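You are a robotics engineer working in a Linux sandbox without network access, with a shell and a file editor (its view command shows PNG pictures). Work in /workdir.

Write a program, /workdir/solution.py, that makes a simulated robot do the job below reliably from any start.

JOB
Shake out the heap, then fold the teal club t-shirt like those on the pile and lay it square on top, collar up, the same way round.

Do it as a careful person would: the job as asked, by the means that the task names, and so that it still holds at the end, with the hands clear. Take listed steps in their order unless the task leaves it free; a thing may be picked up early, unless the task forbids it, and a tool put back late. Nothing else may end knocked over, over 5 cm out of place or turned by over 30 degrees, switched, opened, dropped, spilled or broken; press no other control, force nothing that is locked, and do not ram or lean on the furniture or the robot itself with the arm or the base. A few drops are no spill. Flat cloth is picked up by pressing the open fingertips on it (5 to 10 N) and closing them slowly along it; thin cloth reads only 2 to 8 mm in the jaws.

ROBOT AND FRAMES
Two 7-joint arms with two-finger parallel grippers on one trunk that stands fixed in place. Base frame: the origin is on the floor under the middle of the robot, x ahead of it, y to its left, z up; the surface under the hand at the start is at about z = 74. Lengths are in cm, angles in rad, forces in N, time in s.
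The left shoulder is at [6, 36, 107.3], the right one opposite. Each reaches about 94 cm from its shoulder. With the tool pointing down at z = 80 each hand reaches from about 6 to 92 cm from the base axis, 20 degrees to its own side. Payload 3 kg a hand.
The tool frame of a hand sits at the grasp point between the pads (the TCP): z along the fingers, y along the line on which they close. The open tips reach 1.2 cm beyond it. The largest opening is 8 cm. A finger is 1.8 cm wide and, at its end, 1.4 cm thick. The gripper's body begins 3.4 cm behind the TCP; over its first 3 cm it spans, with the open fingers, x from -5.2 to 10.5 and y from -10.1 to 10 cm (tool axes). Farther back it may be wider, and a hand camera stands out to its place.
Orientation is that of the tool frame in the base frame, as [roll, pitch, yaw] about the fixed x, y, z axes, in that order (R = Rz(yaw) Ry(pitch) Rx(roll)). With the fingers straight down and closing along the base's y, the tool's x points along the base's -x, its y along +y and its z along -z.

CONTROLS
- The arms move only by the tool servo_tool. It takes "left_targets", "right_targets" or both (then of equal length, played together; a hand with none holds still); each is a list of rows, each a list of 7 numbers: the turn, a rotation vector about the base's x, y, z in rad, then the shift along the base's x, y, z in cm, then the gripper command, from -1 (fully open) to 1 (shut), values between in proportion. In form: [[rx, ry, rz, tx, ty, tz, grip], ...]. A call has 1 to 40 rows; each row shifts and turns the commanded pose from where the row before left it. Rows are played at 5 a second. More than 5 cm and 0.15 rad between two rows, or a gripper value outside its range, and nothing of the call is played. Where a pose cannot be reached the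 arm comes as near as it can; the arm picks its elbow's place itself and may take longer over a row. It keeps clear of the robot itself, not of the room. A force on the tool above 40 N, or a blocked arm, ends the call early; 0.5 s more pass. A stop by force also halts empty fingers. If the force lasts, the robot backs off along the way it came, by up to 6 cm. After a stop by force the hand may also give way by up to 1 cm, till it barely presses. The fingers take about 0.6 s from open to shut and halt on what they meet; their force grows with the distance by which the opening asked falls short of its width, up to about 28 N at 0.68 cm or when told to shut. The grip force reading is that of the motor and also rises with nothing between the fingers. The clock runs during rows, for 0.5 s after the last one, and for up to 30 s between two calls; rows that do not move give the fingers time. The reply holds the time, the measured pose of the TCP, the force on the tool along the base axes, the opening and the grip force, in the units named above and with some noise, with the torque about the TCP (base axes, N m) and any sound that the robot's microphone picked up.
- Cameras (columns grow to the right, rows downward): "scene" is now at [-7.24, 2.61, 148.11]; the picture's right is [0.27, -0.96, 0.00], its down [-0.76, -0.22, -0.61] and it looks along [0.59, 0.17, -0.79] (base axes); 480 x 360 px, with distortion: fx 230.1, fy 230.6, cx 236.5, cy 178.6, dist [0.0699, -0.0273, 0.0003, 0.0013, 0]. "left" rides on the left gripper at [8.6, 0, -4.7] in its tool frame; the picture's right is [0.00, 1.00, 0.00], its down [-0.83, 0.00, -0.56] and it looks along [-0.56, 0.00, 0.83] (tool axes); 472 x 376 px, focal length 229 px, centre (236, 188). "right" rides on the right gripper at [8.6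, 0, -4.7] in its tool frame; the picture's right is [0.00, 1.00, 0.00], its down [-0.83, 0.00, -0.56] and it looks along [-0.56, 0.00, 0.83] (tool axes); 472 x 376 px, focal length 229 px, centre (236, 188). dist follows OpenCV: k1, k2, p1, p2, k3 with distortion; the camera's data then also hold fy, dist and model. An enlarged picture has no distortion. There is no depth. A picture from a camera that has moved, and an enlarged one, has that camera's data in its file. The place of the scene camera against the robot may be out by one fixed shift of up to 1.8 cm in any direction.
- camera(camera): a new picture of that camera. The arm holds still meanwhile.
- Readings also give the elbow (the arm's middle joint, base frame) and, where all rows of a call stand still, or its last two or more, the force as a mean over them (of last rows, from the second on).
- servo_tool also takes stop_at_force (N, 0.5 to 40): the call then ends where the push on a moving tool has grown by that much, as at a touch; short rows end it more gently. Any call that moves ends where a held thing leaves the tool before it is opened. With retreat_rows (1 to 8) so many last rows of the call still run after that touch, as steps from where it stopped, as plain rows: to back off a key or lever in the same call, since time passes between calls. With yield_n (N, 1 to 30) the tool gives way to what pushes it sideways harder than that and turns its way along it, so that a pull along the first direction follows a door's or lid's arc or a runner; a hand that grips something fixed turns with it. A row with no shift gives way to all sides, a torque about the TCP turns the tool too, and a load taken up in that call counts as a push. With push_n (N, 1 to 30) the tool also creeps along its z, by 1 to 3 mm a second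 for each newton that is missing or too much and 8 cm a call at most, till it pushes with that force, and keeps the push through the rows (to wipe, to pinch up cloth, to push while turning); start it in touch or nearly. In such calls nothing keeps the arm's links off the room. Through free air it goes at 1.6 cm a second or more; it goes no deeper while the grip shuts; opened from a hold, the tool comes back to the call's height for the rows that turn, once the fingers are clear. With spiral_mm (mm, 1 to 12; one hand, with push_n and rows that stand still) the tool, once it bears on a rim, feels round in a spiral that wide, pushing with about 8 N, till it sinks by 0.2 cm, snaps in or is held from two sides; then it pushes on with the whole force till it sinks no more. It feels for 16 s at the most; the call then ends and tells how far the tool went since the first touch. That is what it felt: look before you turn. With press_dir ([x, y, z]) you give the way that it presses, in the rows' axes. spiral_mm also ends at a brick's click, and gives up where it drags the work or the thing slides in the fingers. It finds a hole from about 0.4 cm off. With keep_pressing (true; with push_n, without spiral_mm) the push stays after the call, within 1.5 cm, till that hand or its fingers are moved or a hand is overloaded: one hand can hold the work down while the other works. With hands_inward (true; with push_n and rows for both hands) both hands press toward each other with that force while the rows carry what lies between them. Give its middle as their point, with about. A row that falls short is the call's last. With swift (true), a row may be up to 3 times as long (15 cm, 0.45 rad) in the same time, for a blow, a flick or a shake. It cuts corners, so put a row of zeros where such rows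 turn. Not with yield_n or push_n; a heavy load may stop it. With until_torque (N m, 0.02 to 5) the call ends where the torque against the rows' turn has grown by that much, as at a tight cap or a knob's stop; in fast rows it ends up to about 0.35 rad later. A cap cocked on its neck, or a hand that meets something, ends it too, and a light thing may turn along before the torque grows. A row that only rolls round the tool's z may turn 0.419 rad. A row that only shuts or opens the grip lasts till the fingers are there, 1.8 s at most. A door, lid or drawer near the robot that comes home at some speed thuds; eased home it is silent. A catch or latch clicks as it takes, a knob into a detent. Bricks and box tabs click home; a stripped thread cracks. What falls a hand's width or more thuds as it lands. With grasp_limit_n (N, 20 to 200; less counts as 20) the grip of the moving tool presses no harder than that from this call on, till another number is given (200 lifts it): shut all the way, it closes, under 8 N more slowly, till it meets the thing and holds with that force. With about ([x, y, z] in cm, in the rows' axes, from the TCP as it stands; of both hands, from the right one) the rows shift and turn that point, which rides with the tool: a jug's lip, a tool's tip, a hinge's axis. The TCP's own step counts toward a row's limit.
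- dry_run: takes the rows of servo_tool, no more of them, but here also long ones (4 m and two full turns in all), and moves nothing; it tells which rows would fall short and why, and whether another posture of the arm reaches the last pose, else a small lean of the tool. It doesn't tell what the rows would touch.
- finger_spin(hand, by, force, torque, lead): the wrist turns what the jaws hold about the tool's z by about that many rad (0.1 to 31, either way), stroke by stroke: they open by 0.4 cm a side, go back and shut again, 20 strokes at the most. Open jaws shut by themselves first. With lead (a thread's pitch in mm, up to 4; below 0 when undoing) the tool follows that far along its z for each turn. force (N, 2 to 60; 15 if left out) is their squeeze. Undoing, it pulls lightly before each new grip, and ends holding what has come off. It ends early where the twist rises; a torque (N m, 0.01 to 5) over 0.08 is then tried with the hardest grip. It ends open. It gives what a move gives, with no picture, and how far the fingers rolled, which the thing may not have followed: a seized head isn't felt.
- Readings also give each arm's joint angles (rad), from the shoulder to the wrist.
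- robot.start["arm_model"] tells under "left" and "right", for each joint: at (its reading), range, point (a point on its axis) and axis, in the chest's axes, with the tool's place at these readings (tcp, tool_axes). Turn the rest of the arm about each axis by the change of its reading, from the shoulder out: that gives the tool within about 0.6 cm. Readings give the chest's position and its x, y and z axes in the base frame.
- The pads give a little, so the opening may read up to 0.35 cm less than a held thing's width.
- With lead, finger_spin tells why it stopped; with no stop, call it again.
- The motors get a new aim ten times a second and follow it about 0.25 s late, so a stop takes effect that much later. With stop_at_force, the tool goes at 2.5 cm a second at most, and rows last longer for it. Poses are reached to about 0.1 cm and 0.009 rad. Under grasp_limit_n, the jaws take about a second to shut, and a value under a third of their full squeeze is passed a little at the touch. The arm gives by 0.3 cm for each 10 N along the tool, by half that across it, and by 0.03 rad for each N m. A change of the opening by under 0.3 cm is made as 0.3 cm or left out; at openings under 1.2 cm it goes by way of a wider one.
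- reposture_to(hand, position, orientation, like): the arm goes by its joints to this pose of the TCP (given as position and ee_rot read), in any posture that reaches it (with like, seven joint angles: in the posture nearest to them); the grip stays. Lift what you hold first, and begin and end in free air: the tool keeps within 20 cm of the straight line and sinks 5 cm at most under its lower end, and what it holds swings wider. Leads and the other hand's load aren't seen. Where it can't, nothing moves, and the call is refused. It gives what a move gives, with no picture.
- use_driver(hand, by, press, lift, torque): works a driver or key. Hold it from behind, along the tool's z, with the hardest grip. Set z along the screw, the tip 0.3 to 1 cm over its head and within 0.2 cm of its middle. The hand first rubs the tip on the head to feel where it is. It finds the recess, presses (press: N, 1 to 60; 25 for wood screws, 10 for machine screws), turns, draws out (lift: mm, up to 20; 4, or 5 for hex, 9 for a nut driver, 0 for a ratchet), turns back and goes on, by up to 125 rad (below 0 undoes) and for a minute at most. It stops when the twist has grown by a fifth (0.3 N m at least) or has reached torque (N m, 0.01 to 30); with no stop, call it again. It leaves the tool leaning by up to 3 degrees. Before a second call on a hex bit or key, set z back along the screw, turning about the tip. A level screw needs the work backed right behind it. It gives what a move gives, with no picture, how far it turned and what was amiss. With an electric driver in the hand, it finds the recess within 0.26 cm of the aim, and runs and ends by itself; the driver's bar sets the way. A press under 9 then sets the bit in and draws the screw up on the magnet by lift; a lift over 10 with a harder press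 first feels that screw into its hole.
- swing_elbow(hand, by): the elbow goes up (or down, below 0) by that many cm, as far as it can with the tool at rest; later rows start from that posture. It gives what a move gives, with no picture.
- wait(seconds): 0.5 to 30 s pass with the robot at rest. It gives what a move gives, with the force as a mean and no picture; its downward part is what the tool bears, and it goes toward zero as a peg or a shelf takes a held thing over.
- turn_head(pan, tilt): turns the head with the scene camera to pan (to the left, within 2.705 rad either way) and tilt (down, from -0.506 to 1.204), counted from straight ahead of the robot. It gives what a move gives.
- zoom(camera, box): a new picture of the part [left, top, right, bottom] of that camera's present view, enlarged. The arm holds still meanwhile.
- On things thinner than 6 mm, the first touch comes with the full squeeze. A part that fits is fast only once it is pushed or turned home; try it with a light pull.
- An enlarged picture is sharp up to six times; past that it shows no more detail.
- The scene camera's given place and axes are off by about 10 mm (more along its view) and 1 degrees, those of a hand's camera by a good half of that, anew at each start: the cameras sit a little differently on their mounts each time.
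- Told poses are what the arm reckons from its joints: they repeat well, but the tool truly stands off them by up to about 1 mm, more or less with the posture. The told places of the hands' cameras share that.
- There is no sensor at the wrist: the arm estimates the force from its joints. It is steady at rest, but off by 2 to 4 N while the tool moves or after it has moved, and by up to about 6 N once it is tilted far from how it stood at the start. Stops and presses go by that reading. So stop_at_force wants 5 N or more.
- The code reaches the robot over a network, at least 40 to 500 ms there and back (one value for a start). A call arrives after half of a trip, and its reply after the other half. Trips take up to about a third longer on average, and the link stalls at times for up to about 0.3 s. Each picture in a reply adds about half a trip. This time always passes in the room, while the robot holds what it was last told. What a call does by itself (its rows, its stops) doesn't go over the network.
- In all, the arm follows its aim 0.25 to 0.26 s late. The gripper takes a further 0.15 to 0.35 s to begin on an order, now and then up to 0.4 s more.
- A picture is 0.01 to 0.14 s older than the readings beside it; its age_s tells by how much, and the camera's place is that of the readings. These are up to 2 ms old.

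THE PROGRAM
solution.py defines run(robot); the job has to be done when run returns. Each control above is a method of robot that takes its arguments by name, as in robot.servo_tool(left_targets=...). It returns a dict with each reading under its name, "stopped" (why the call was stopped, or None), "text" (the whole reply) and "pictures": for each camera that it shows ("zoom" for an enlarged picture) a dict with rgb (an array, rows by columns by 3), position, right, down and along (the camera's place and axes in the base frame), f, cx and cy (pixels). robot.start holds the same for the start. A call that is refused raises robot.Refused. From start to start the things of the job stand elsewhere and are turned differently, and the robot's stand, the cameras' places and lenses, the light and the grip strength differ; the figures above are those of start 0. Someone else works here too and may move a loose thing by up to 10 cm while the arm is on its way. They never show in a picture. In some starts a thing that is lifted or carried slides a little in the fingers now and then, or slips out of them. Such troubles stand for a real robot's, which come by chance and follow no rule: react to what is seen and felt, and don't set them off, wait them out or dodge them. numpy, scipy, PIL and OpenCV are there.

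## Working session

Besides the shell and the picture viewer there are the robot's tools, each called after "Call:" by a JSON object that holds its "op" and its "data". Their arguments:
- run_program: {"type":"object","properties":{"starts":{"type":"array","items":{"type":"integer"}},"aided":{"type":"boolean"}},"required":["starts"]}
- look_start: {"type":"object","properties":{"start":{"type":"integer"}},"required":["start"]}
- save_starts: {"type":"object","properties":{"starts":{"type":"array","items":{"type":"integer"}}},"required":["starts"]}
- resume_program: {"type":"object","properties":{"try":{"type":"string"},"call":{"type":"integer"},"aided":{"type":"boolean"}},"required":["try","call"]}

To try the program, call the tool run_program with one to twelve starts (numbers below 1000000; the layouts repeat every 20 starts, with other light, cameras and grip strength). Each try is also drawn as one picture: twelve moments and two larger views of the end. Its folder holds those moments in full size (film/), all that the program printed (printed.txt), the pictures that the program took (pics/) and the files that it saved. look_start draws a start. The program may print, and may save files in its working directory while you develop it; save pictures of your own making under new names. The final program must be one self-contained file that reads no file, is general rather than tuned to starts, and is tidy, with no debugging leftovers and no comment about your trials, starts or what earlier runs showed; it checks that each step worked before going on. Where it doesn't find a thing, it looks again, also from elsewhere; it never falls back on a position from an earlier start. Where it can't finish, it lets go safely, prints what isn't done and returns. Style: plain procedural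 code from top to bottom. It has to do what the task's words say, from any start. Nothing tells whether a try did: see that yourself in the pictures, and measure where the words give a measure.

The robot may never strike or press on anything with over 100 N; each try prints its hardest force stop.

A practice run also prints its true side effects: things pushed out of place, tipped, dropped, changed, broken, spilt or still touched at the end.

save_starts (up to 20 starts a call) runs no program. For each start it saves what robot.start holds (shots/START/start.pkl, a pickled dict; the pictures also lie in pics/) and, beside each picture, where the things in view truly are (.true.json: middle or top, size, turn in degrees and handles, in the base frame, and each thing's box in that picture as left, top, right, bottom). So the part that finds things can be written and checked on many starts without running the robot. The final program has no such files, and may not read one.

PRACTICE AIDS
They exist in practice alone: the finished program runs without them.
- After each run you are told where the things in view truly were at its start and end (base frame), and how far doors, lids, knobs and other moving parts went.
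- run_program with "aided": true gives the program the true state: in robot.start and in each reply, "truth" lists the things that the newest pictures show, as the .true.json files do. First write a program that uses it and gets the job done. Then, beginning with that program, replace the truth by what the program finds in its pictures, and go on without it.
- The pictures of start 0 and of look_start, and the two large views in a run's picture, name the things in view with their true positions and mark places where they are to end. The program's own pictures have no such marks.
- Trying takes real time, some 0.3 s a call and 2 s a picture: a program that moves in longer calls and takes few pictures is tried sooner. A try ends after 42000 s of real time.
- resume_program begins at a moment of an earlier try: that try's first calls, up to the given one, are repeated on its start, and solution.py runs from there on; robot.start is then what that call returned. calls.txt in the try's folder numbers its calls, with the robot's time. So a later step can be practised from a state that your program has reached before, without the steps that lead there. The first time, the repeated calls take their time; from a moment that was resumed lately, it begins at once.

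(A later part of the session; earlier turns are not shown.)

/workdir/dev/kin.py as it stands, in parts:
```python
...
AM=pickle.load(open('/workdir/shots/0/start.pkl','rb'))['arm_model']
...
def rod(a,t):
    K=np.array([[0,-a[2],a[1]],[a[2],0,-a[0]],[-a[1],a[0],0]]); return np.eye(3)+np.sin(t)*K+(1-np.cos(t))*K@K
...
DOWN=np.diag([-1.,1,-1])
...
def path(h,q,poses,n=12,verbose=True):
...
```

```bash
cd /workdir; grep -h -E '^begin|^end [0-9]' runs/005*/printed.txt; cut -c1-150 runs/005_start0/printed.txt | sed -e 's/ q \[.*//'
```

```text
begin 1798977785.788283
end 1798978466.7332208
begin 1798977786.1062472
end 1798978358.1355484
begin 1798977786.023317
end 1798978489.167583
begin 1798977784.2668092
end 1798978400.0682123
begin 1798977785.788283
[1] turn_head  real 1 t 1.3 
     l [ 44.6  32.4 107.8] w 8.01 F [0.2, 0.3, -0.4] elb [ -2.  36. 139.]
     r [ 60.6 -19.5 109.6] w 8.01 F [0.0, 0.0, 0.0] elb [ 15. -33. 139.]
     TRUE [[56.7, 9.8, 74.3], [46.6, 6.2, 74.2], [54.3, 21.4, 75.2], [54.9, 2.9, 74.1]] neck [36.3, 10.3, 74.4] open 0.12 top 88.4
[2] servo_tool ready rows 21 real 5 t 6.2 
     l [47.5  8.1 95. ] w 8.01 F [1.3, 0.3, -1.7] elb [ 14.  31. 139.]
     r [ 52. -25. 112.] w 8.01 F [0.0, 1.3, -1.3] elb [ 13. -38. 139.]
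     TRUE [[56.7, 9.8, 74.3], [46.6, 6.2, 74.2], [54.3, 21.4, 75.2], [54.9, 2.9, 74.1]] neck [36.3, 10.3, 74.4] open 0.12 top 88.4
[3] servo_tool grab rows 7 real 46 t 8.8 
     l [47.4  8.2 80.7] w 2.99 F [1.5, 0.5, -0.3] elb [ 23.  28. 134.]
     r [ 51.9 -25.  112. ] w 8.01 F [-1.4, 1.0, -1.4] elb [ 13. -38. 139.]
     TRUE [[56.7, 9.8, 74.3], [46.6, 6.2, 74.1], [54.3, 21.4, 75.1], [54.9, 2.9, 74.1]] neck [36.2, 10.3, 74.5] open 0.12 top 85.6
[4] servo_tool hang rows 9 real 58 t 11.3 
     l [ 52.    3.  162.1] w 0.81 F [-0.1, -1.5, -2.5] elb [  9.  33. 140.]
     r [ 52.  -24.1 112. ] w 8.01 F [-1.0, 1.7, -2.5] elb [ 15. -38. 139.]
     TRUE [[62.1, 5.4, 142.5], [56.9, -2.1, 150.2], [60.3, -0.1, 133.1], [63.0, -2.6, 130.3]] neck [51.3, -4.3, 130.7] open 0.09 top 166.0
[5] servo_tool shake rows 8 real 57 t 14.2 
     l [ 52.1   3.  161.9] w 0.81 F [-0.2, -2.0, -3.0] elb [  9.  33. 140.]
     r [ 52.  -24.1 112. ] w 8.01 F [-1.3, 2.1, -2.2] elb [ 15. -38. 139.]
     TRUE [[62.0, 5.3, 142.1], [56.7, -2.0, 149.9], [59.8, -0.2, 132.7], [61.5, -1.3, 129.6]] neck [50.5, -2.9, 130.4] open 0.08 top 165.8
[6] camera scene real 3 t 14.2 
     TRUE [[62.1, 5.1, 142.1], [56.7, -2.1, 150.0], [59.6, -0.2, 132.7], [61.0, -0.8, 129.7]] neck [50.3, -3.0, 130.4] open 0.08 top 165.8
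[7] camera right real 4 t 14.2 
     TRUE [[61.9, 5.1, 142.1], [56.7, -2.1, 150.0], [59.6, -0.4, 132.7], [60.7, -1.0, 129.6]] neck [50.2, -3.4, 130.5] open 0.08 top 165.9
tip [ 52.28270483  -1.32426699 126.81770833] [ 54.23327288   3.01605977 131.03125   ] [ 53.83001742  -1.62620682 126.49139572]
[8] servo_tool reach rows 12 real 65 t 18.1 
     l [ 52.   3. 162.] w 0.81 F [0.6, -0.8, -3.8] elb [  9.  33. 140.]
     r [ 53.8  -0.8 133. ] w 2.18 F [-1.0, 3.4, -1.5] elb [ 10. -35. 140.]
     TRUE [[62.6, 5.8, 142.5], [56.5, -1.2, 149.8], [58.7, 2.4, 132.8], [60.0, 0.8, 129.7]] neck [51.3, 1.9, 130.5] open 0.06 top 165.9
[9] camera right real 4 t 18.1 
     TRUE [[62.5, 5.9, 142.5], [56.4, -1.2, 149.8], [58.4, 2.3, 132.7], [59.4, 1.0, 129.6]] neck [51.5, 2.1, 130.4] open 0.06 top 165.8
[10] servo_tool swap rows 11 real 64 t 21.1 
     l [ 57.9  32.  115. ] w 8.01 F [1.4, -0.7, -1.3] elb [  7.  36. 140.]
     r [ 47.9  -5.1 175.1] w 0.44 F [-1.3, -1.1, -0.6] elb [  6. -32. 140.]
     TRUE [[49.7, -3.8, 124.5], [43.3, 6.5, 108.9], [38.4, 5.5, 130.4], [47.8, -4.1, 170.1]] neck [49.7, -4.4, 163.2] open 0.1 top 178.0
[11] servo_tool shake rows 8 real 46 t 24.0 
     l [ 57.9  32.  115. ] w 8.01 F [-0.5, 0.3, -1.9] elb [  7.  36. 140.]
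     r [ 48.1  -5.  175. ] w 0.44 F [-0.8, 0.5, -2.5] elb [  6. -32. 140.]
     TRUE [[48.5, -9.8, 124.6], [42.8, 0.8, 107.9], [40.9, -6.0, 129.0], [48.1, -4.6, 169.9]] neck [50.3, -4.6, 163.1] open 0.08 top 177.8
[12] camera scene real 3 t 24.0 
     TRUE [[48.6, -9.9, 124.7], [44.1, 1.0, 107.9], [42.1, -4.9, 128.9], [48.0, -4.5, 169.9]] neck [50.2, -4.6, 163.1] open 0.07 top 177.8
tip [ 48.66241966   0.60101632 104.98214286]
[13] zoom scene real 3 t 24.0 
     TRUE [[48.7, -9.6, 124.6], [45.4, 0.9, 107.7], [42.3, -4.2, 128.8], [48.0, -4.5, 169.9]] neck [50.3, -4.6, 163.1] open 0.07 top 177.8
[14] zoom scene real 4 t 24.0 
     TRUE [[48.6, -9.6, 124.6], [45.2, 0.7, 107.7], [41.7, -4.7, 128.9], [48.0, -4.5, 169.9]] neck [50.3, -4.6, 163.1] open 0.07 top 177.8
[15] servo_tool trail rows 13 real 90 t 29.1 
     l [ 50.  30. 105.] w 8.01 F [0.4, 0.4, -1.1] elb [  5.  35. 140.]
     r [ 52. -15. 102.] w 0.42 F [0.1, -1.0, -1.1] elb [ 10. -33. 140.]
     TRUE [[49.9, 13.1, 74.2], [42.4, 16.9, 74.1], [43.2, 10.8, 74.1], [51.2, -16.8, 95.7]] neck [53.2, -14.7, 88.6] open 0.21 top 105.4
[16] camera scene real 3 t 29.1 
     TRUE [[49.9, 13.1, 74.2], [42.4, 16.9, 74.1], [43.2, 10.8, 74.1], [51.3, -16.8, 95.6]] neck [53.6, -14.8, 88.7] open 0.21 top 105.3
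[17] camera left real 4 t 29.1 
     TRUE [[49.9, 13.1, 74.2], [42.4, 16.9, 74.1], [43.2, 10.8, 74.1], [51.2, -16.8, 95.6]] neck [53.3, -14.8, 88.6] open 0.21 top 105.3
end [45.82211538 22.03365385] [ 0.16275389 -0.9866667 ]
[18] servo_tool down rows 9 real 53 t 31.9 
     l [46.2 20.2 76.1] w 4.0 F [-1.3, -0.9, 7.4] elb [ 25.  31. 133.]
     r [ 51.9 -14.9 102. ] w 0.42 F [0.9, 0.8, -0.6] elb [ 10. -33. 140.]
     TRUE [[49.9, 13.0, 74.2], [42.3, 16.9, 74.1], [43.2, 10.8, 74.1], [51.1, -16.7, 95.7]] neck [53.4, -14.7, 88.7] open 0.21 top 105.4
[19] camera left real 3 t 31.9 
     TRUE [[49.9, 13.0, 74.2], [42.3, 16.9, 74.1], [43.2, 10.8, 74.1], [51.2, -16.8, 95.6]] neck [53.4, -14.8, 88.7] open 0.21 top 105.4
[20] servo_tool pinch rows 7 real 62 t 35.5 
     l [46.2 20.2 76.1] w 0.44 F [2.1, -1.8, 6.5] elb [ 25.  31. 133.]
     r [ 51.9 -15.  102. ] w 0.42 F [-0.2, -0.6, -0.6] elb [ 10. -33. 140.]
     TRUE [[49.8, 13.2, 74.2], [42.3, 17.4, 74.1], [43.1, 10.8, 74.1], [51.2, -16.7, 95.6]] neck [53.5, -14.7, 88.7] open 0.2 top 105.4
[21] camera left real 3 t 35.5 
     TRUE [[49.8, 13.2, 74.2], [42.3, 17.4, 74.1], [43.1, 10.8, 74.1], [51.2, -16.7, 95.6]] neck [53.5, -14.7, 88.7] open 0.2 top 105.4
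[22] servo_tool stretch rows 9 real 57 t 39.3 
     l [ 59.7  29.8 137.8] w 0.44 F [-0.9, -7.0, -2.3] elb [  7.  36. 140.]
     r [ 60.  -29.9 138.2] w 0.44 F [-0.4, 6.3, -2.4] elb [  6. -33. 140.]
     TRUE [[67.0, 19.1, 114.1], [62.2, 31.7, 121.8], [66.0, 6.0, 103.7], [60.6, -32.1, 130.3]] neck [62.5, -24.5, 124.6] open 0.17 top 142.3
[23] camera scene real 3 t 39.3 
     TRUE [[66.3, 19.1, 113.9], [61.8, 31.2, 121.7], [66.1, 5.9, 103.5], [60.6, -32.1, 130.3]] neck [62.2, -24.5, 124.5] open 0.16 top 142.2
[24] servo_tool taut rows 5 real 27 t 41.1 
     l [ 59.6  28.7 137.8] w 0.48 F [0.1, -29.2, -2.6] elb [  6.  36. 140.]
     r [ 60.  -37.8 138. ] w 0.59 F [-2.2, 29.6, -1.3] elb [  6. -34. 140.]
     TRUE [[65.1, 13.2, 116.9], [62.2, 30.8, 121.7], [63.7, 1.7, 108.4], [61.4, -37.9, 130.1]] neck [61.7, -28.7, 127.6] open 0.15 top 142.1
[25] camera scene real 2 t 41.1 
     TRUE [[64.9, 13.2, 116.9], [62.3, 31.4, 121.9], [64.2, 1.7, 108.4], [61.3, -37.9, 130.1]] neck [61.5, -28.6, 127.6] open 0.15 top 142.1
[26] zoom scene real 3 t 41.1 
     TRUE [[64.8, 13.2, 116.9], [62.2, 31.0, 121.7], [64.3, 1.5, 108.3], [61.4, -37.9, 130.1]] neck [61.7, -28.7, 127.6] open 0.15 top 142.1
[27] zoom scene real 3 t 41.1 
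     TRUE [[64.8, 13.2, 116.8], [62.2, 31.1, 121.8], [64.0, 1.6, 108.3], [61.3, -37.9, 130.1]] neck [61.6, -28.7, 127.6] open 0.15 top 142.1
[28] zoom scene real 3 t 41.1 
     TRUE [[64.8, 13.2, 116.9], [62.2, 31.2, 121.8], [63.8, 1.7, 108.3], [61.4, -37.9, 130.1]] neck [61.6, -28.7, 127.6] open 0.15 top 142.1
end 1798978466.7332208
```

```bash
cd /workdir; cat > dev/mont.py <<'E'
import sys,glob,cv2,numpy as np,os
def mont(files,cols=4,w=480,h=360,out='/workdir/m0.png',labels=None):
    ims=[]
    for i,f in enumerate(files):
        im=cv2.imread(f) if isinstance(f,str) else f.copy()
        s=min(w/im.shape[1],h/im.shape[0]); im=cv2.resize(im,None,fx=s,fy=s,interpolation=cv2.INTER_AREA if s<1 else cv2.INTER_CUBIC)
        c=np.zeros((h,w,3),np.uint8); c[:im.shape[0],:im.shape[1]]=im[:h,:w]
        t=labels[i] if labels else (f.split('/')[-3].split('_')[-1]+' '+os.path.basename(f)[:-4] if isinstance(f,str) else '')
        cv2.putText(c,t,(3,14),0,.5,(0,0,255),1); ims.append(c)
    while len(ims)%cols: ims.append(np.zeros((h,w,3),np.uint8))
    cv2.imwrite(out,np.vstack([np.hstack(ims[i:i+cols]) for i in range(0,len(ims),cols)]))
if __name__=='__main__':
    cols,w=int(sys.argv[1]),int(sys.argv[2]); mont(sys.argv[3:],cols,w,w*3//4)
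E
python3 dev/mont.py 4 480 $(ls runs/005_start0/pics/*.png | grep -v /000_ | head -12); ls runs/005_start0/pics/*.png | wc -l
```

```text
18
```

View /workdir/m0.png

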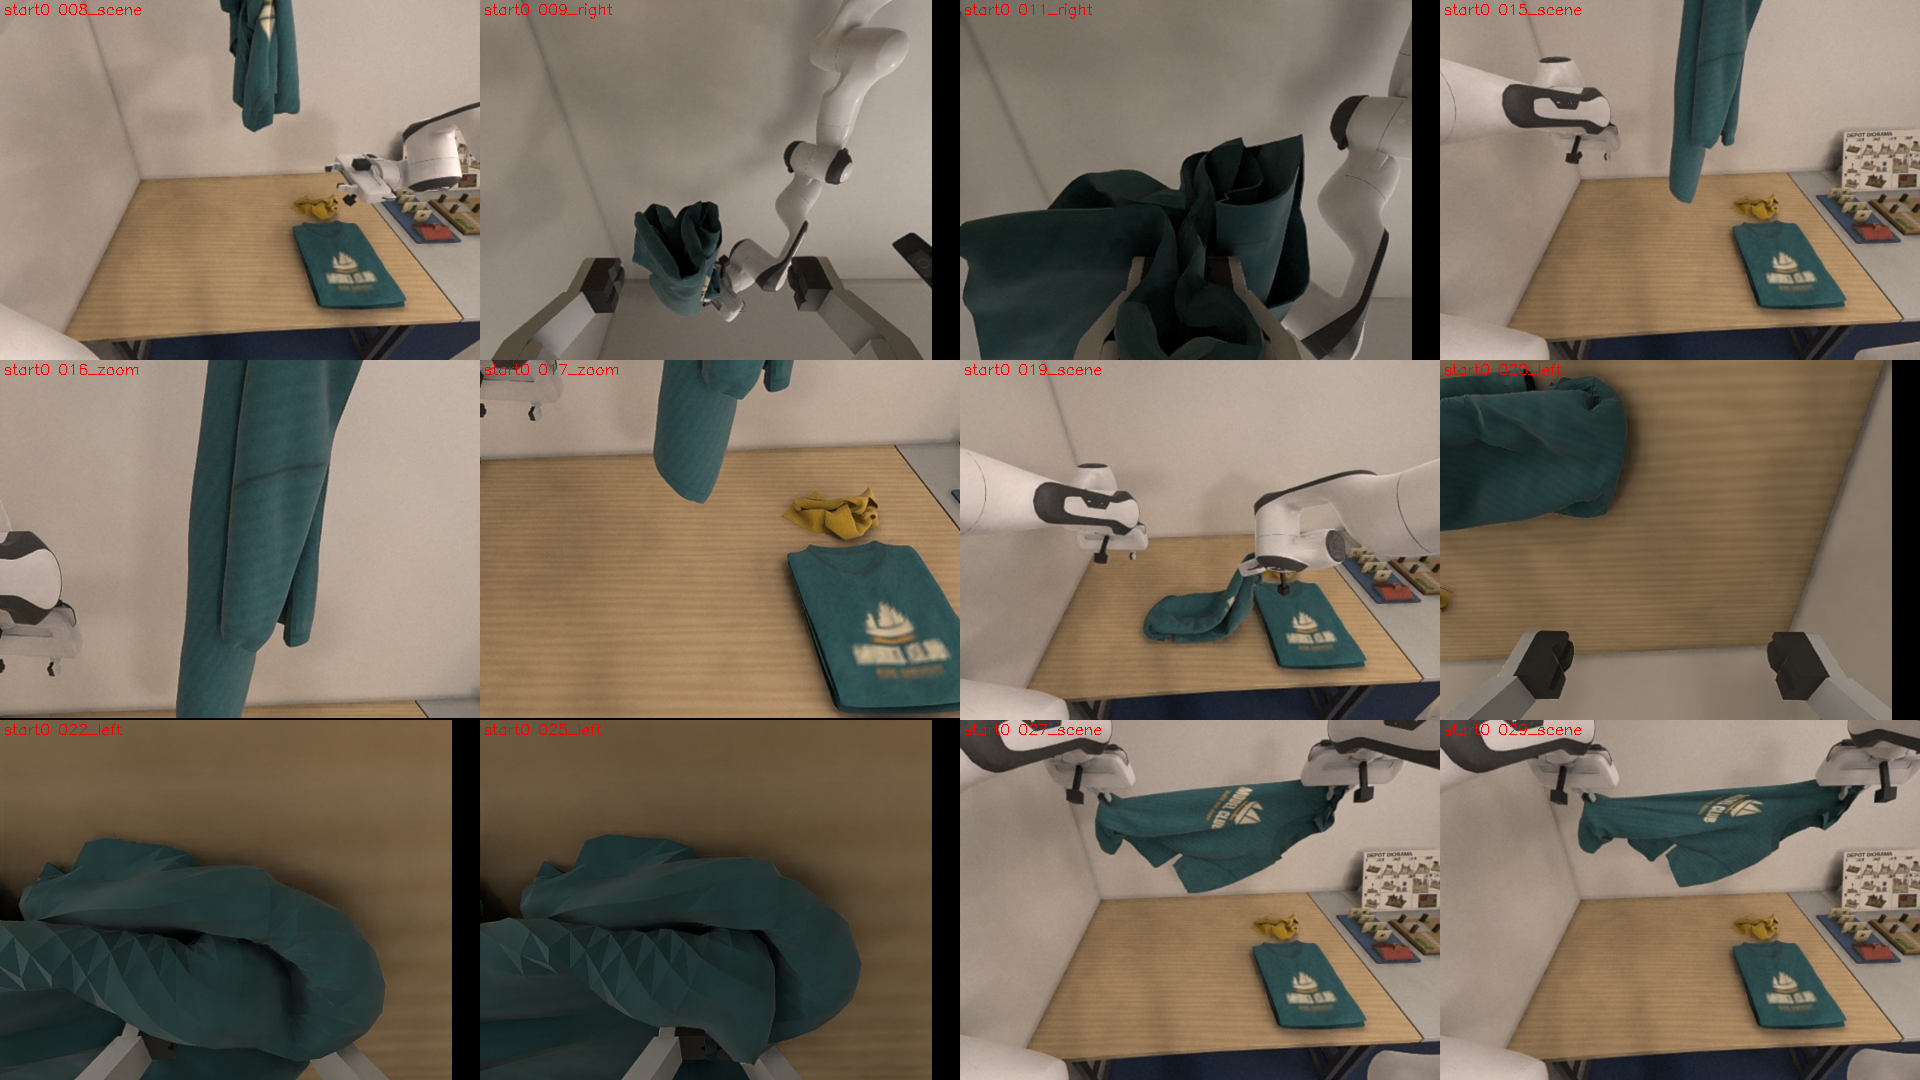

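```bash
cd /workdir; python3 dev/mont.py 4 480 runs/005_start0/pics/03*_zoom.png runs/005_start2/pics/027_scene.png runs/005_start[123]/pics/008_scene.png runs/005_start1/pics/011_right.png runs/005_start3/pics/01[5679]_*.png; for s in 1 2 3; do grep -E '^\[(3|5|8|10|11|15)\]' -A3 runs/005_start$s/printed.txt | sed -e 's/ elb.*//' -e 's/real.*t / t /' | grep -v '^--' | tr -s ' ' | tr '\n' ' ' | sed 's/\[\([0-9]*\)\] servo_tool/\n\1/g'; echo; done
```

```text
3 grab rows 7 t 8.7   l [42.8 11.7 80.8] w 3.08 F [0.7, 1.3, 1.4]  r [ 52. -25. 112.] w 8.01 F [-0.9, 1.3, -2.2]  TRUE [[33.3, 10.8, 74.3], [43.7, 13.7, 74.1], [34.8, -1.0, 75.1], [35.7, 17.6, 74.1]] neck [53.7, 8.7, 74.4] open 0.12 top 85.2 
5 shake rows 8 t 14.3   l [ 52. 3.1 161.9] w 0.77 F [-1.5, 1.9, -0.9]  r [ 52. -24. 112.] w 8.01 F [-1.1, 0.7, -1.1]  TRUE [[46.4, -1.4, 135.5], [51.3, 0.3, 146.5], [54.4, -4.7, 131.9], [46.7, 8.4, 123.1]] neck [57.8, 7.6, 127.9] open 0.09 top 167.9 
8 reach rows 11 t 18.8   l [ 52. 3. 161.9] w 0.77 F [-1.8, -0.3, -0.6]  r [ 49.1 7.2 123. ] w 0.0 F [0.0, 0.6, -0.1]  TRUE [[46.7, -1.6, 135.6], [51.3, 0.3, 146.6], [54.5, -4.6, 131.9], [46.6, 8.8, 123.2]] neck [57.9, 7.7, 128.1] open 0.09 top 168.0 
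10 swap rows 11 t 22.5   l [ 58. 31.9 115. ] w 7.97 F [0.5, 1.1, 0.8]  r [ 48. -5. 174.9] w 0.0 F [-0.5, 0.4, -0.4]  TRUE [[52.6, 12.7, 74.2], [57.3, 17.9, 74.2], [63.1, 11.1, 74.1], [48.0, 23.1, 74.1]] neck [60.1, 24.8, 74.4] open 0.12 top 84.6 
11 shake rows 8 t 26.2   l [ 58.1 31.9 115.1] w 7.97 F [0.5, -0.8, -0.1]  r [ 47.9 -5.1 174.9] w 0.0 F [-0.2, -1.4, -0.7]  TRUE [[52.6, 12.7, 74.2], [57.3, 17.9, 74.2], [63.1, 11.1, 74.1], [48.0, 23.1, 74.1]] neck [60.1, 24.8, 74.4] open 0.12 top 84.6 
15 trail rows 11 t 28.6   l [ 58. 31.9 115.1] w 7.97 F [1.2, 1.3, 0.0]  r [ 47.2 9.9 174.2] w 0.0 F [0.9, -0.8, -2.7]  TRUE [[52.6, 12.7, 74.2], [57.3, 17.9, 74.2], [63.1, 11.1, 74.1], [48.0, 23.1, 74.1]] neck [60.1, 24.8, 74.4] open 0.12 top 84.6 

3 grab rows 7 t 9.1   l [47.2 9.4 80.7] w 3.13 F [0.4, -1.9, 1.0]  r [ 52. -25. 112.] w 8.0 F [1.4, 0.8, 2.2]  TRUE [[56.5, 11.0, 74.3], [46.3, 7.3, 74.1], [54.0, 22.6, 75.1], [54.7, 4.1, 74.1]] neck [36.0, 11.5, 74.5] open 0.12 top 85.5 
5 shake rows 8 t 14.9   l [ 52. 3. 162.] w 0.9 F [2.2, -0.6, -3.4]  r [ 52. -24. 112.] w 8.0 F [0.6, -1.2, 0.7]  TRUE [[60.9, 5.7, 143.4], [56.7, -0.7, 151.3], [58.0, 0.2, 133.3], [62.0, 0.0, 131.1]] neck [52.7, -4.8, 131.3] open 0.08 top 166.3 
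8 reach rows 12 t 24.1   l [ 52. 3. 162.] w 0.9 F [2.2, 0.5, -3.5]  r [ 57.5 -2.2 132.2] w 0.28 F [-0.8, 1.2, -0.1]  TRUE [[61.2, 6.2, 143.5], [56.7, -0.3, 151.2], [58.4, 1.4, 133.4], [61.7, 2.3, 131.0]] neck [52.8, -2.8, 131.1] open 0.07 top 166.3 
10 swap rows 11 t 28.3   l [ 58. 31.9 115. ] w 8.0 F [0.4, -1.4, -1.0]  r [ 47.9 -5. 175. ] w 0.23 F [0.9, -1.8, -2.1]  TRUE [[45.4, -15.3, 111.5], [42.9, -5.4, 97.3], [54.4, -16.3, 125.5], [50.9, -9.2, 153.7]] neck [52.1, -9.8, 163.2] open 0.08 top 175.8 
11 shake rows 8 t 31.3   l [ 58. 31.9 115. ] w 8.0 F [0.1, -2.2, 0.4]  r [ 48. -5. 175.] w 0.22 F [-0.5, -1.5, -1.7]  TRUE [[48.8, -7.5, 110.2], [52.3, 3.3, 97.4], [53.5, -10.9, 124.3], [51.0, -7.6, 153.3]] neck [51.7, -8.9, 162.5] open 0.09 top 175.8 
15 trail rows 14 t 38.9   l [ 50. 30.1 105. ] w 8.0 F [0.8, -1.5, -0.3]  r [ 51.9 -15. 98.3] w 0.22 F [-0.2, 0.5, 0.3]  TRUE [[48.7, 12.5, 74.1], [48.0, 13.8, 74.1], [53.2, 9.5, 74.1], [52.1, -9.4, 75.8]] neck [51.6, -14.0, 84.6] open 0.22 top 98.1 

3 grab rows 7 t 8.7   l [43. 15.6 80.7] w 4.05 F [-0.5, -1.3, -0.7]  r [ 52. -25. 112.1] w 8.0 F [1.4, 2.2, 1.8]  TRUE [[33.8, 13.8, 74.3], [43.8, 17.6, 74.1], [36.4, 2.2, 75.1], [35.4, 20.7, 74.1]] neck [54.2, 13.6, 74.4] open 0.12 top 85.1 
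5 shake rows 8 t 14.3   l [ 52.1 3. 162. ] w 0.68 F [-1.8, 1.5, -7.2]  r [ 52. -24. 112.] w 8.0 F [-0.5, 1.8, 0.9]  TRUE [[44.7, -0.1, 134.8], [54.7, -5.1, 136.8], [59.6, 3.1, 121.2], [49.2, 8.7, 120.9]] neck [56.6, 4.4, 126.1] open 0.08 top 165.7 
8 reach rows 11 t 17.9   l [ 52. 3. 161.9] w 0.68 F [-0.7, 2.3, -5.0]  r [ 50.2 8.7 120.2] w 0.23 F [-0.2, 2.1, 0.9]  TRUE [[45.2, 0.4, 134.5], [54.3, -4.3, 136.6], [59.0, 6.0, 121.9], [50.2, 10.3, 121.8]] neck [56.8, 6.0, 126.3] open 0.09 top 165.7 
10 swap rows 11 t 21.6   l [ 58. 31.8 115.1] w 7.96 F [0.4, -0.4, -1.1]  r [ 48. -5. 175.1] w 0.23 F [0.8, 2.8, 0.7]  TRUE [[50.8, -1.1, 121.0], [47.4, -5.6, 97.4], [56.3, 0.1, 106.4], [49.2, -3.9, 176.5]] neck [53.5, -12.0, 140.4] open 0.09 top 177.0 
11 shake rows 8 t 24.6   l [ 58. 31.8 115.1] w 7.96 F [-1.4, -0.8, -0.9]  r [ 48. -5. 175.1] w 0.23 F [-1.0, 1.8, 1.6]  TRUE [[48.8, -5.1, 121.0], [41.9, -3.1, 97.6], [52.9, -5.4, 105.9], [49.3, -3.9, 176.5]] neck [54.9, -10.3, 140.3] open 0.09 top 177.0 
15 trail rows 12 t 29.0   l [ 50. 30.2 105. ] w 7.96 F [0.7, -1.1, -2.0]  r [ 52.1 -14.9 112.3] w 0.23 F [0.1, 0.9, 1.4]  TRUE [[46.5, 10.0, 74.9], [50.2, 22.3, 74.1], [50.8, 21.7, 74.1], [54.0, -13.9, 112.2]] neck [49.5, -12.3, 75.3] open 0.22 top 113.7 [ WARN:0@0.020] global loadsave.cpp:275 findDecoder imread_('runs/005_start2/pics/027_scene.png'): can't open/read file: check file path/integrity
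Traceback (most recent call last):
  File "/workdir/dev/mont.py", line 13, in <module>
    cols,w=int(sys.argv[1]),int(sys.argv[2]); mont(sys.argv[3:],cols,w,w*3//4)
                                              ~~~~^^^^^^^^^^^^^^^^^^^^^^^^^^^^
  File "/workdir/dev/mont.py", line 6, in mont
    s=min(w/im.shape[1],h/im.shape[0]); im=cv2.resize(im,None,fx=s,fy=s,interpolation=cv2.INTER_AREA if s<1 else cv2.INTER_CUBIC)
            ^^^^^^^^
AttributeError: 'NoneType' object has no attribute 'shape'
```

View /workdir/m0.png

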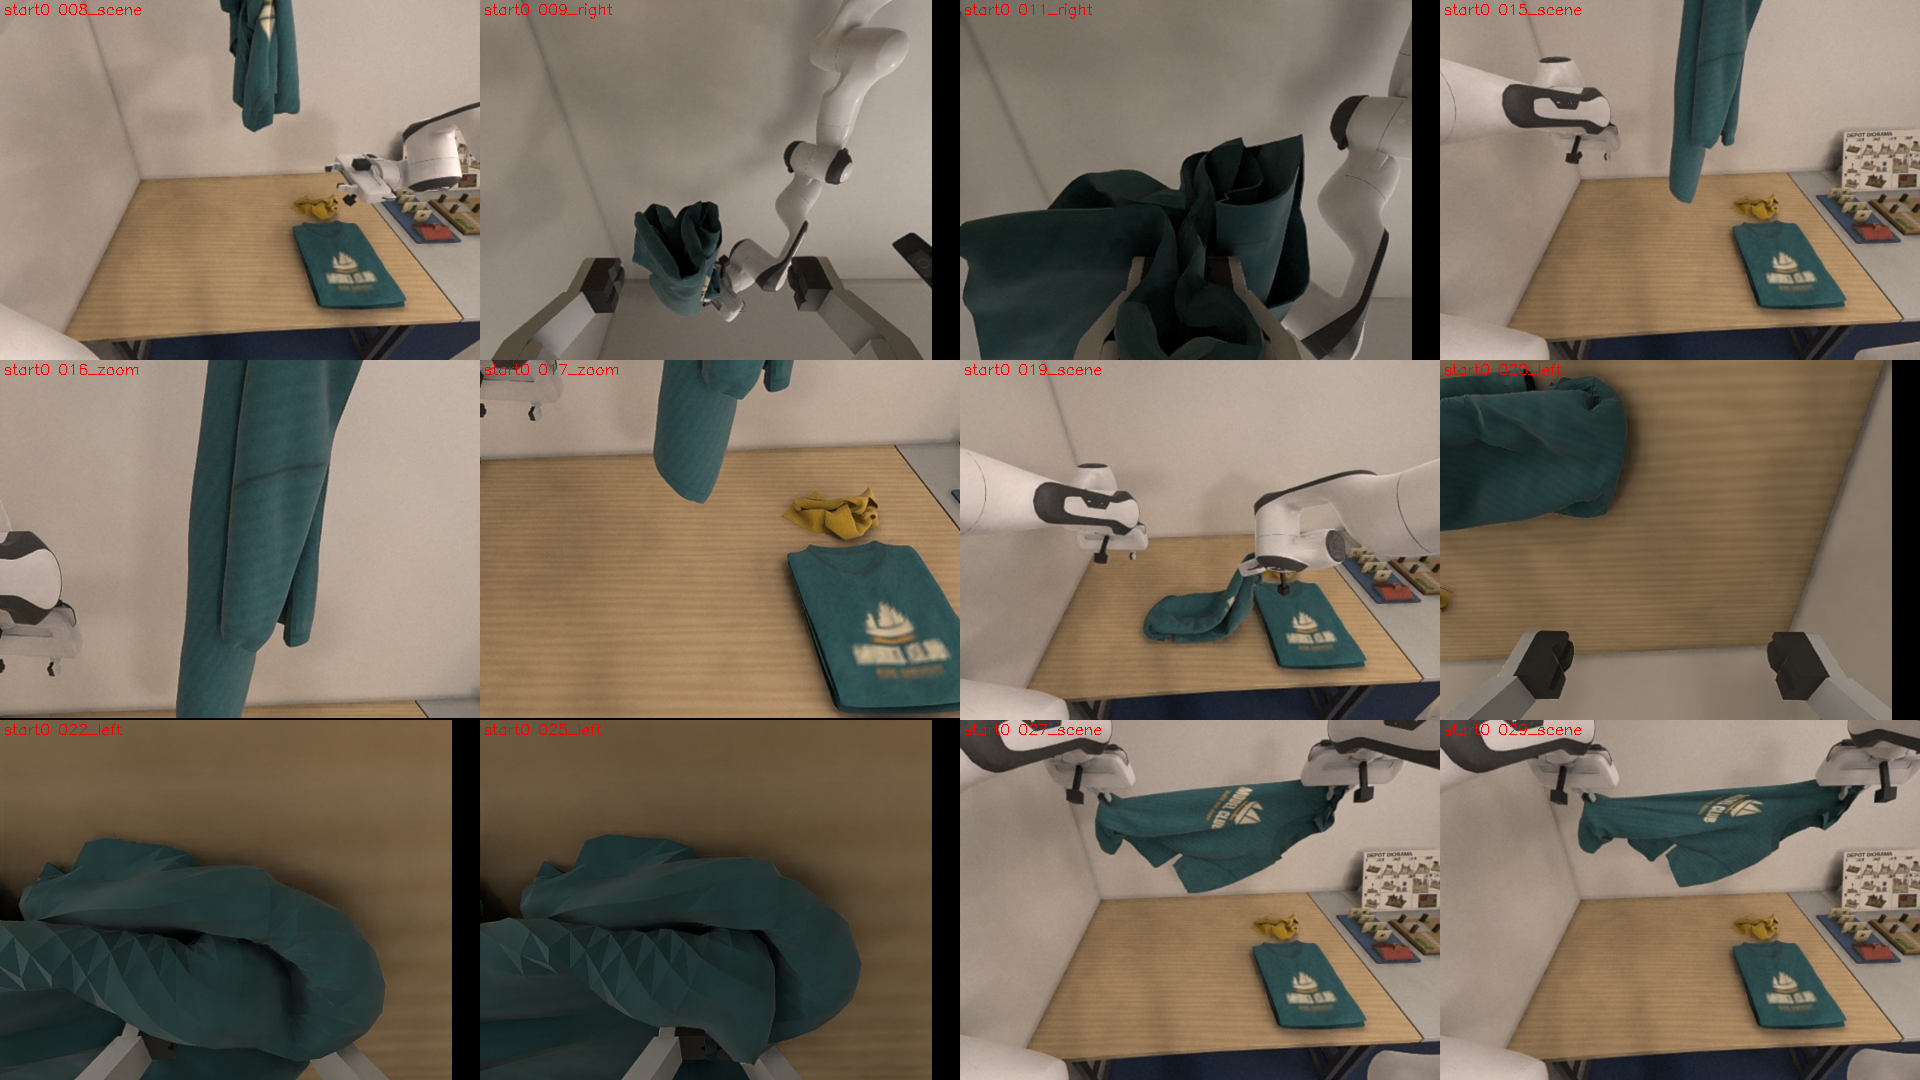

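```bash
cd /workdir; rm m0.png; python3 dev/mont.py 3 640 $(ls runs/005_start0/pics/*_zoom.png | tail -3) $(ls runs/005_start2/pics/*_scene.png | tail -2 | head -1) $(ls runs/005_start3/pics/*_zoom.png | head -1) $(ls runs/005_start3/pics/*_left.png | sed -n 2p)
```

```text
(no output)
```

View /workdir/m0.png

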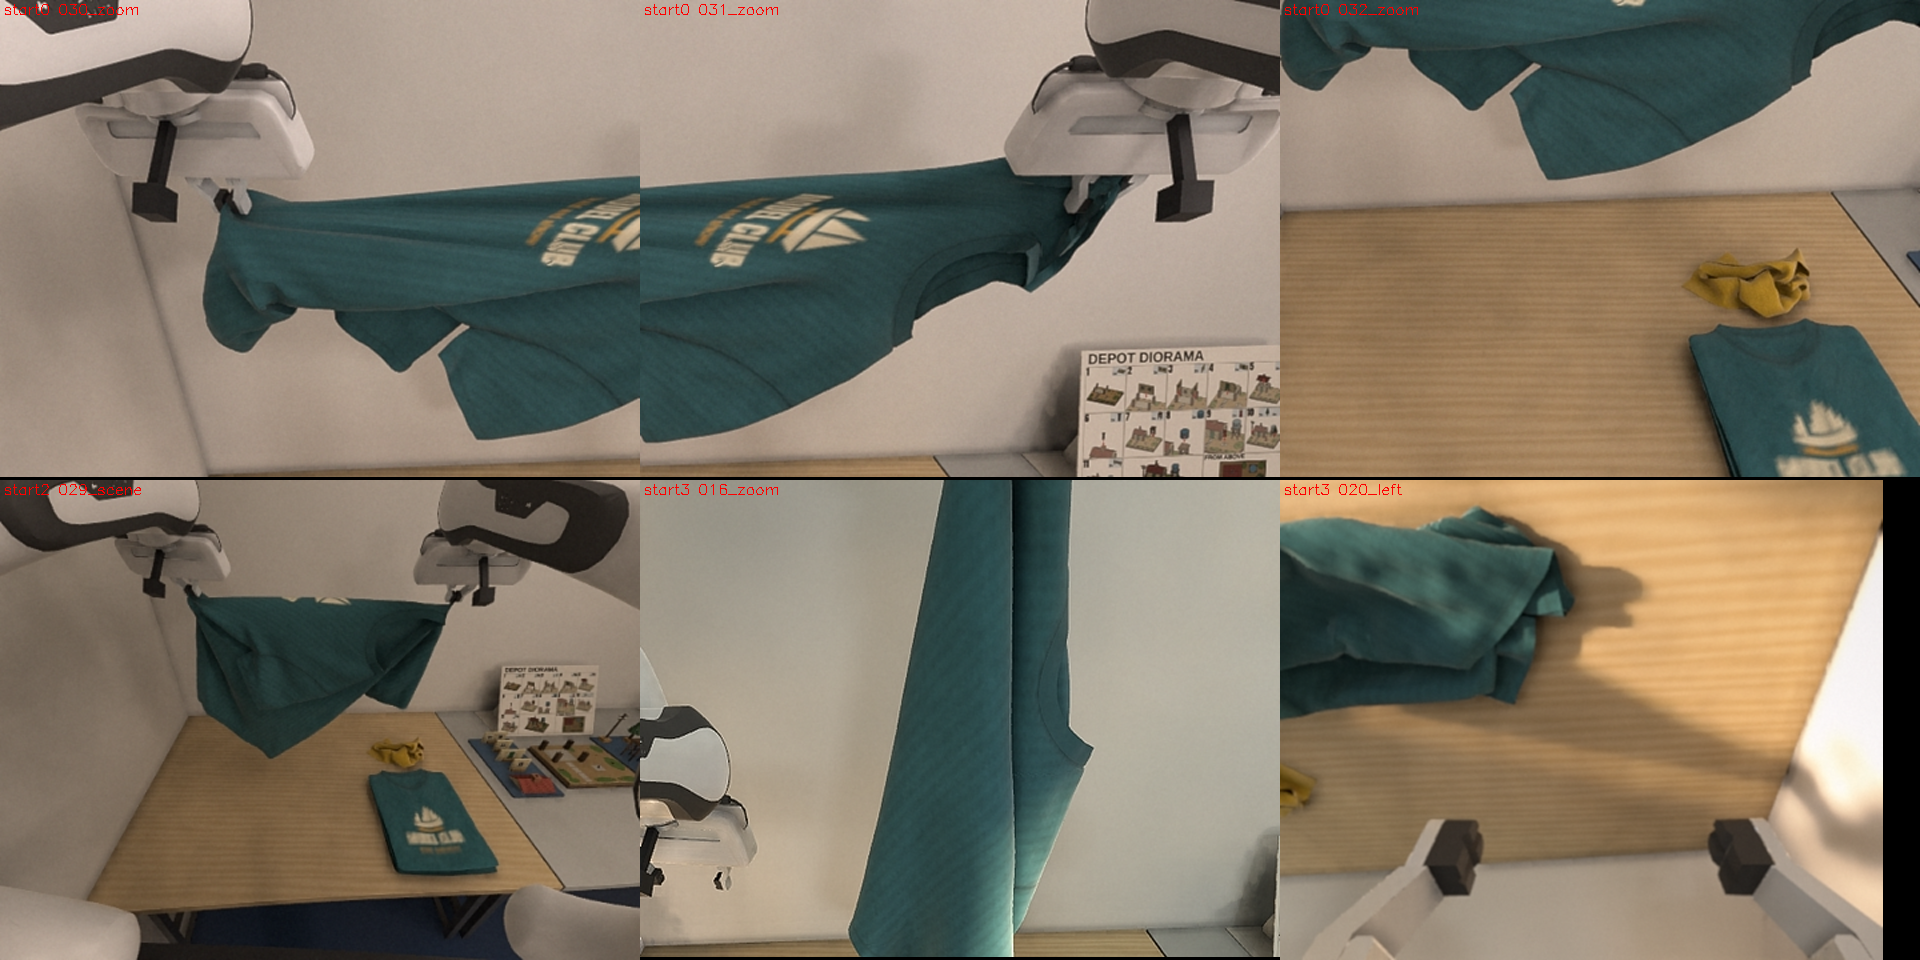

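```bash
cd /workdir/dev; cat >> kin.py <<'E'
def ori(yaw,lx=0,ly=0):
    v=np.radians([ly,-lx,0.]); n=np.linalg.norm(v)
    return (rod(v/n,n) if n>0 else np.eye(3))@rod([0,0,1],np.radians(yaw))@DOWN
E
python3 -c "
from kin import *
q0=AM['left']['at']
for yaw in (-90,90,-45,45):
  print('yaw',yaw)
  path('left',q0,[([60,30,100],ori(yaw)),([62,44,135],ori(yaw,15,20)),([84,46,135],ori(yaw,50,20)),([55,46,105],ori(yaw,10,25)),([34,46,84],ori(yaw,-10,25)),([29,46,80],ori(yaw,-20,25)),([45,46,77],ori(yaw,0,25)),([85,40,75],ori(yaw,15,10))])
q0=AM['right']['at']
for yaw in (90,):
  path('right',q0,[([60,-20,100],ori(yaw)),([62,-18,135],ori(yaw,15,0)),([84,-18,135],ori(yaw,50,10)),([55,-18,105],ori(yaw,10,0)),([34,-18,84],ori(yaw,0,0)),([27,-18,80],ori(yaw,-10,0)),([45,-18,77],ori(yaw,0,0)),([80,-14,75],ori(yaw,10,5))])
"
```

```text
yaw -90
left [ 60  30 100] err 0.1 end 0.0 q [ 0.21  0.07 -0.1   2.18  0.01  0.89 -1.47] elbow [ 16.  35. 138.] wrist [ 51.  31. 121.] ymax 37
left [ 62  44 135] err 0.0 end 0.0 q [ 0.14 -0.11 -0.15  1.58 -0.36  1.4  -1.57] elbow [ 11.  37. 140.] wrist [ 48.  37. 152.] ymax 41
left [ 84  46 135] err 0.1 end 0.0 q [ 0.06  0.34 -0.2   1.28 -0.27  0.62 -1.53] elbow [ 24.  37. 134.] wrist [ 63.  41. 141.] ymax 43
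left [ 55  46 105] err 0.0 end 0.0 q [ 0.12 -0.2  -0.22  2.42 -0.66  0.81 -1.23] elbow [  8.  38. 140.] wrist [ 43.  40. 123.] ymax 43
left [34 46 84] err 0.1 end 0.0 q [ 0.03 -0.1  -0.26  2.91 -0.94  0.62 -0.95] elbow [ 11.  38. 140.] wrist [ 31.  42. 106.] ymax 42
left [29 46 80] err 0.0 end 0.0 q [ 0.03  0.04 -0.26  2.93 -0.91  0.64 -0.94] elbow [ 15.  38. 139.] wrist [ 30.  42. 102.] ymax 42
left [45 46 77] err 0.1 end 0.1 q [ 0.07  0.35 -0.29  2.58 -1.2   0.36 -0.61] elbow [ 24.  37. 134.] wrist [40. 44. 99.] ymax 44
left [85 40 75] err 0.0 end 0.0 q [-0.16  1.13  0.17  1.2  -0.55  0.59 -1.25] elbow [ 38.  40. 113.] wrist [72. 39. 93.] ymax 43
yaw 90
left [ 60  30 100] err 0.1 end 0.1 q [-0.11  0.07  0.23  2.18 -0.02  0.89  1.7 ] elbow [ 16.  35. 138.] wrist [ 51.  31. 121.] ymax 36
left [ 62  44 135] err 0.0 end 0.0 q [-0.23 -0.11  0.18  1.58 -0.32  1.39  1.54] elbow [ 11.  36. 140.] wrist [ 48.  37. 151.] ymax 41
left [ 84  46 135] err 0.1 end 0.0 q [-0.21  0.34  0.14  1.27 -0.45  0.65  1.7 ] elbow [ 24.  39. 134.] wrist [ 63.  42. 141.] ymax 43
left [ 55  46 105] err 0.0 end 0.0 q [-0.23 -0.2   0.12  2.43 -0.57  0.77  1.85] elbow [  8.  35. 140.] wrist [ 43.  40. 123.] ymax 43
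left [34 46 84] err 0.5 end 0.5 q [-0.92 -0.14  0.72  2.93 -0.78  0.54  2.08] elbow [ 11.  34. 139.] wrist [ 30.  41. 106.] ymax 42
left [29 46 80] err 0.1 end 0.1 q [-1.92 -0.19  1.77  2.96 -0.63  0.51  2.01] elbow [ 16.  31. 138.] wrist [ 29.  40. 102.] ymax 42
left [45 46 77] err 0.1 end 0.0 q [-2.29 -0.57  2.28  2.69 -0.12  0.08  1.76] elbow [ 25.  24. 131.] wrist [36. 39. 96.] ymax 42
left [85 40 75] err 0.0 end 0.0 q [-2.74 -1.26  2.52  1.2   0.65  0.62  1.31] elbow [ 37.  28. 111.] wrist [71. 34. 92.] ymax 41
yaw -45
left [ 60  30 100] err 0.0 end 0.0 q [ 0.13  0.07 -0.02  2.18  0.    0.89 -0.68] elbow [ 16.  35. 138.] wrist [ 51.  31. 121.] ymax 37
left [ 62  44 135] err 0.0 end 0.0 q [ 0.06 -0.11 -0.08  1.58 -0.35  1.4  -0.79] elbow [ 11.  36. 140.] wrist [ 48.  37. 151.] ymax 41
left [ 84  46 135] err 0.1 end 0.0 q [-0.01  0.34 -0.12  1.28 -0.32  0.63 -0.72] elbow [ 24.  37. 134.] wrist [ 63.  42. 141.] ymax 43
left [ 55  46 105] err 0.0 end 0.0 q [ 0.04 -0.2  -0.14  2.42 -0.64  0.8  -0.46] elbow [  8.  37. 140.] wrist [ 43.  40. 123.] ymax 43
left [34 46 84] err 0.1 end 0.0 q [-0.06 -0.1  -0.17  2.91 -0.92  0.62 -0.17] elbow [ 11.  38. 140.] wrist [ 31.  42. 106.] ymax 42
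left [29 46 80] err 0.0 end 0.0 q [-0.06  0.04 -0.17  2.93 -0.91  0.64 -0.15] elbow [ 15.  38. 139.] wrist [ 30.  42. 102.] ymax 42
left [45 46 77] err 0.0 end 0.0 q [-0.02  0.34 -0.2   2.58 -1.23  0.38  0.19] elbow [ 24.  38. 134.] wrist [40. 44. 99.] ymax 44
left [85 40 75] err 0.0 end 0.0 q [-0.18  1.14  0.21  1.2  -0.6   0.6  -0.44] elbow [ 38.  40. 113.] wrist [72. 40. 93.] ymax 44
yaw 45
left [ 60  30 100] err 0.1 end 0.0 q [-0.03  0.07  0.14  2.18 -0.01  0.89  0.9 ] elbow [ 16.  35. 138.] wrist [ 51.  31. 121.] ymax 37
left [ 62  44 135] err 0.0 end 0.0 q [-0.12 -0.11  0.08  1.58 -0.33  1.39  0.76] elbow [ 11.  36. 140.] wrist [ 48.  37. 151.] ymax 41
left [ 84  46 135] err 0.1 end 0.0 q [-0.14  0.34  0.04  1.28 -0.4   0.64  0.89] elbow [ 24.  38. 134.] wrist [ 63.  42. 141.] ymax 43
left [ 55  46 105] err 0.0 end 0.0 q [-0.14 -0.2   0.03  2.42 -0.6   0.78  1.08] elbow [  8.  36. 140.] wrist [ 43.  40. 123.] ymax 43
left [34 46 84] err 0.1 end 0.0 q [-0.26 -0.1   0.03  2.92 -0.9   0.6   1.39] elbow [ 11.  37. 140.] wrist [ 31.  42. 106.] ymax 42
left [29 46 80] err 0.0 end 0.0 q [-0.27  0.04  0.03  2.93 -0.92  0.65  1.43] elbow [ 15.  38. 139.] wrist [ 30.  42. 102.] ymax 42
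left [45 46 77] err 0.0 end 0.0 q [-0.2   0.34 -0.03  2.57 -1.28  0.43  1.79] elbow [ 24.  40. 134.] wrist [40. 44. 99.] ymax 44
left [85 40 75] err 0.0 end 0.0 q [-0.2   1.14  0.23  1.2  -0.64  0.61  1.14] elbow [ 38.  41. 113.] wrist [72. 40. 93.] ymax 44
right [ 60 -20 100] err 0.0 end 0.0 q [ 0.16  0.12  0.13  2.1  -0.02  0.91 -1.27] elbow [ 18. -33. 138.] wrist [ 52. -23. 121.] ymax 36
right [ 62 -18 135] err 0.0 end 0.0 q [ 0.19  0.01  0.16  1.41 -0.09  1.48 -1.23] elbow [ 14. -33. 139.] wrist [ 49. -21. 153.] ymax 36
right [ 84 -18 135] err 0.1 end 0.0 q [ 0.14  0.41  0.12  1.17 -0.11  0.68 -1.29] elbow [ 26. -32. 133.] wrist [ 63. -23. 141.] ymax 36
right [ 55 -18 105] err 0.0 end 0.0 q [ 0.19 -0.13  0.17  2.32 -0.06  0.79 -1.17] elbow [ 10. -34. 140.] wrist [ 43. -21. 124.] ymax 37
right [ 34 -18  84] err 0.1 end 0.0 q [ 0.31 -0.07  0.28  2.93  0.07  0.28 -1.05] elbow [ 11. -32. 139.] wrist [ 26. -22. 105.] ymax 37
right [ 27 -18  80] err 0.0 end 0.0 q [ 0.42  0.02  0.32  2.99  0.4   0.29 -1.22] elbow [ 13. -30. 139.] wrist [ 22. -21. 102.] ymax 37
right [ 45 -18  77] err 0.1 end 0.0 q [ 0.41  0.36  0.02  2.59 -0.03  0.19 -1.12] elbow [ 23. -28. 134.] wrist [ 37. -22.  98.] ymax 36
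right [ 80 -14  75] err 0.0 end 0.0 q [ 0.25  1.07  0.05  1.29 -0.01  0.59 -1.3 ] elbow [ 37. -28. 115.] wrist [ 68. -18.  94.] ymax 36
```

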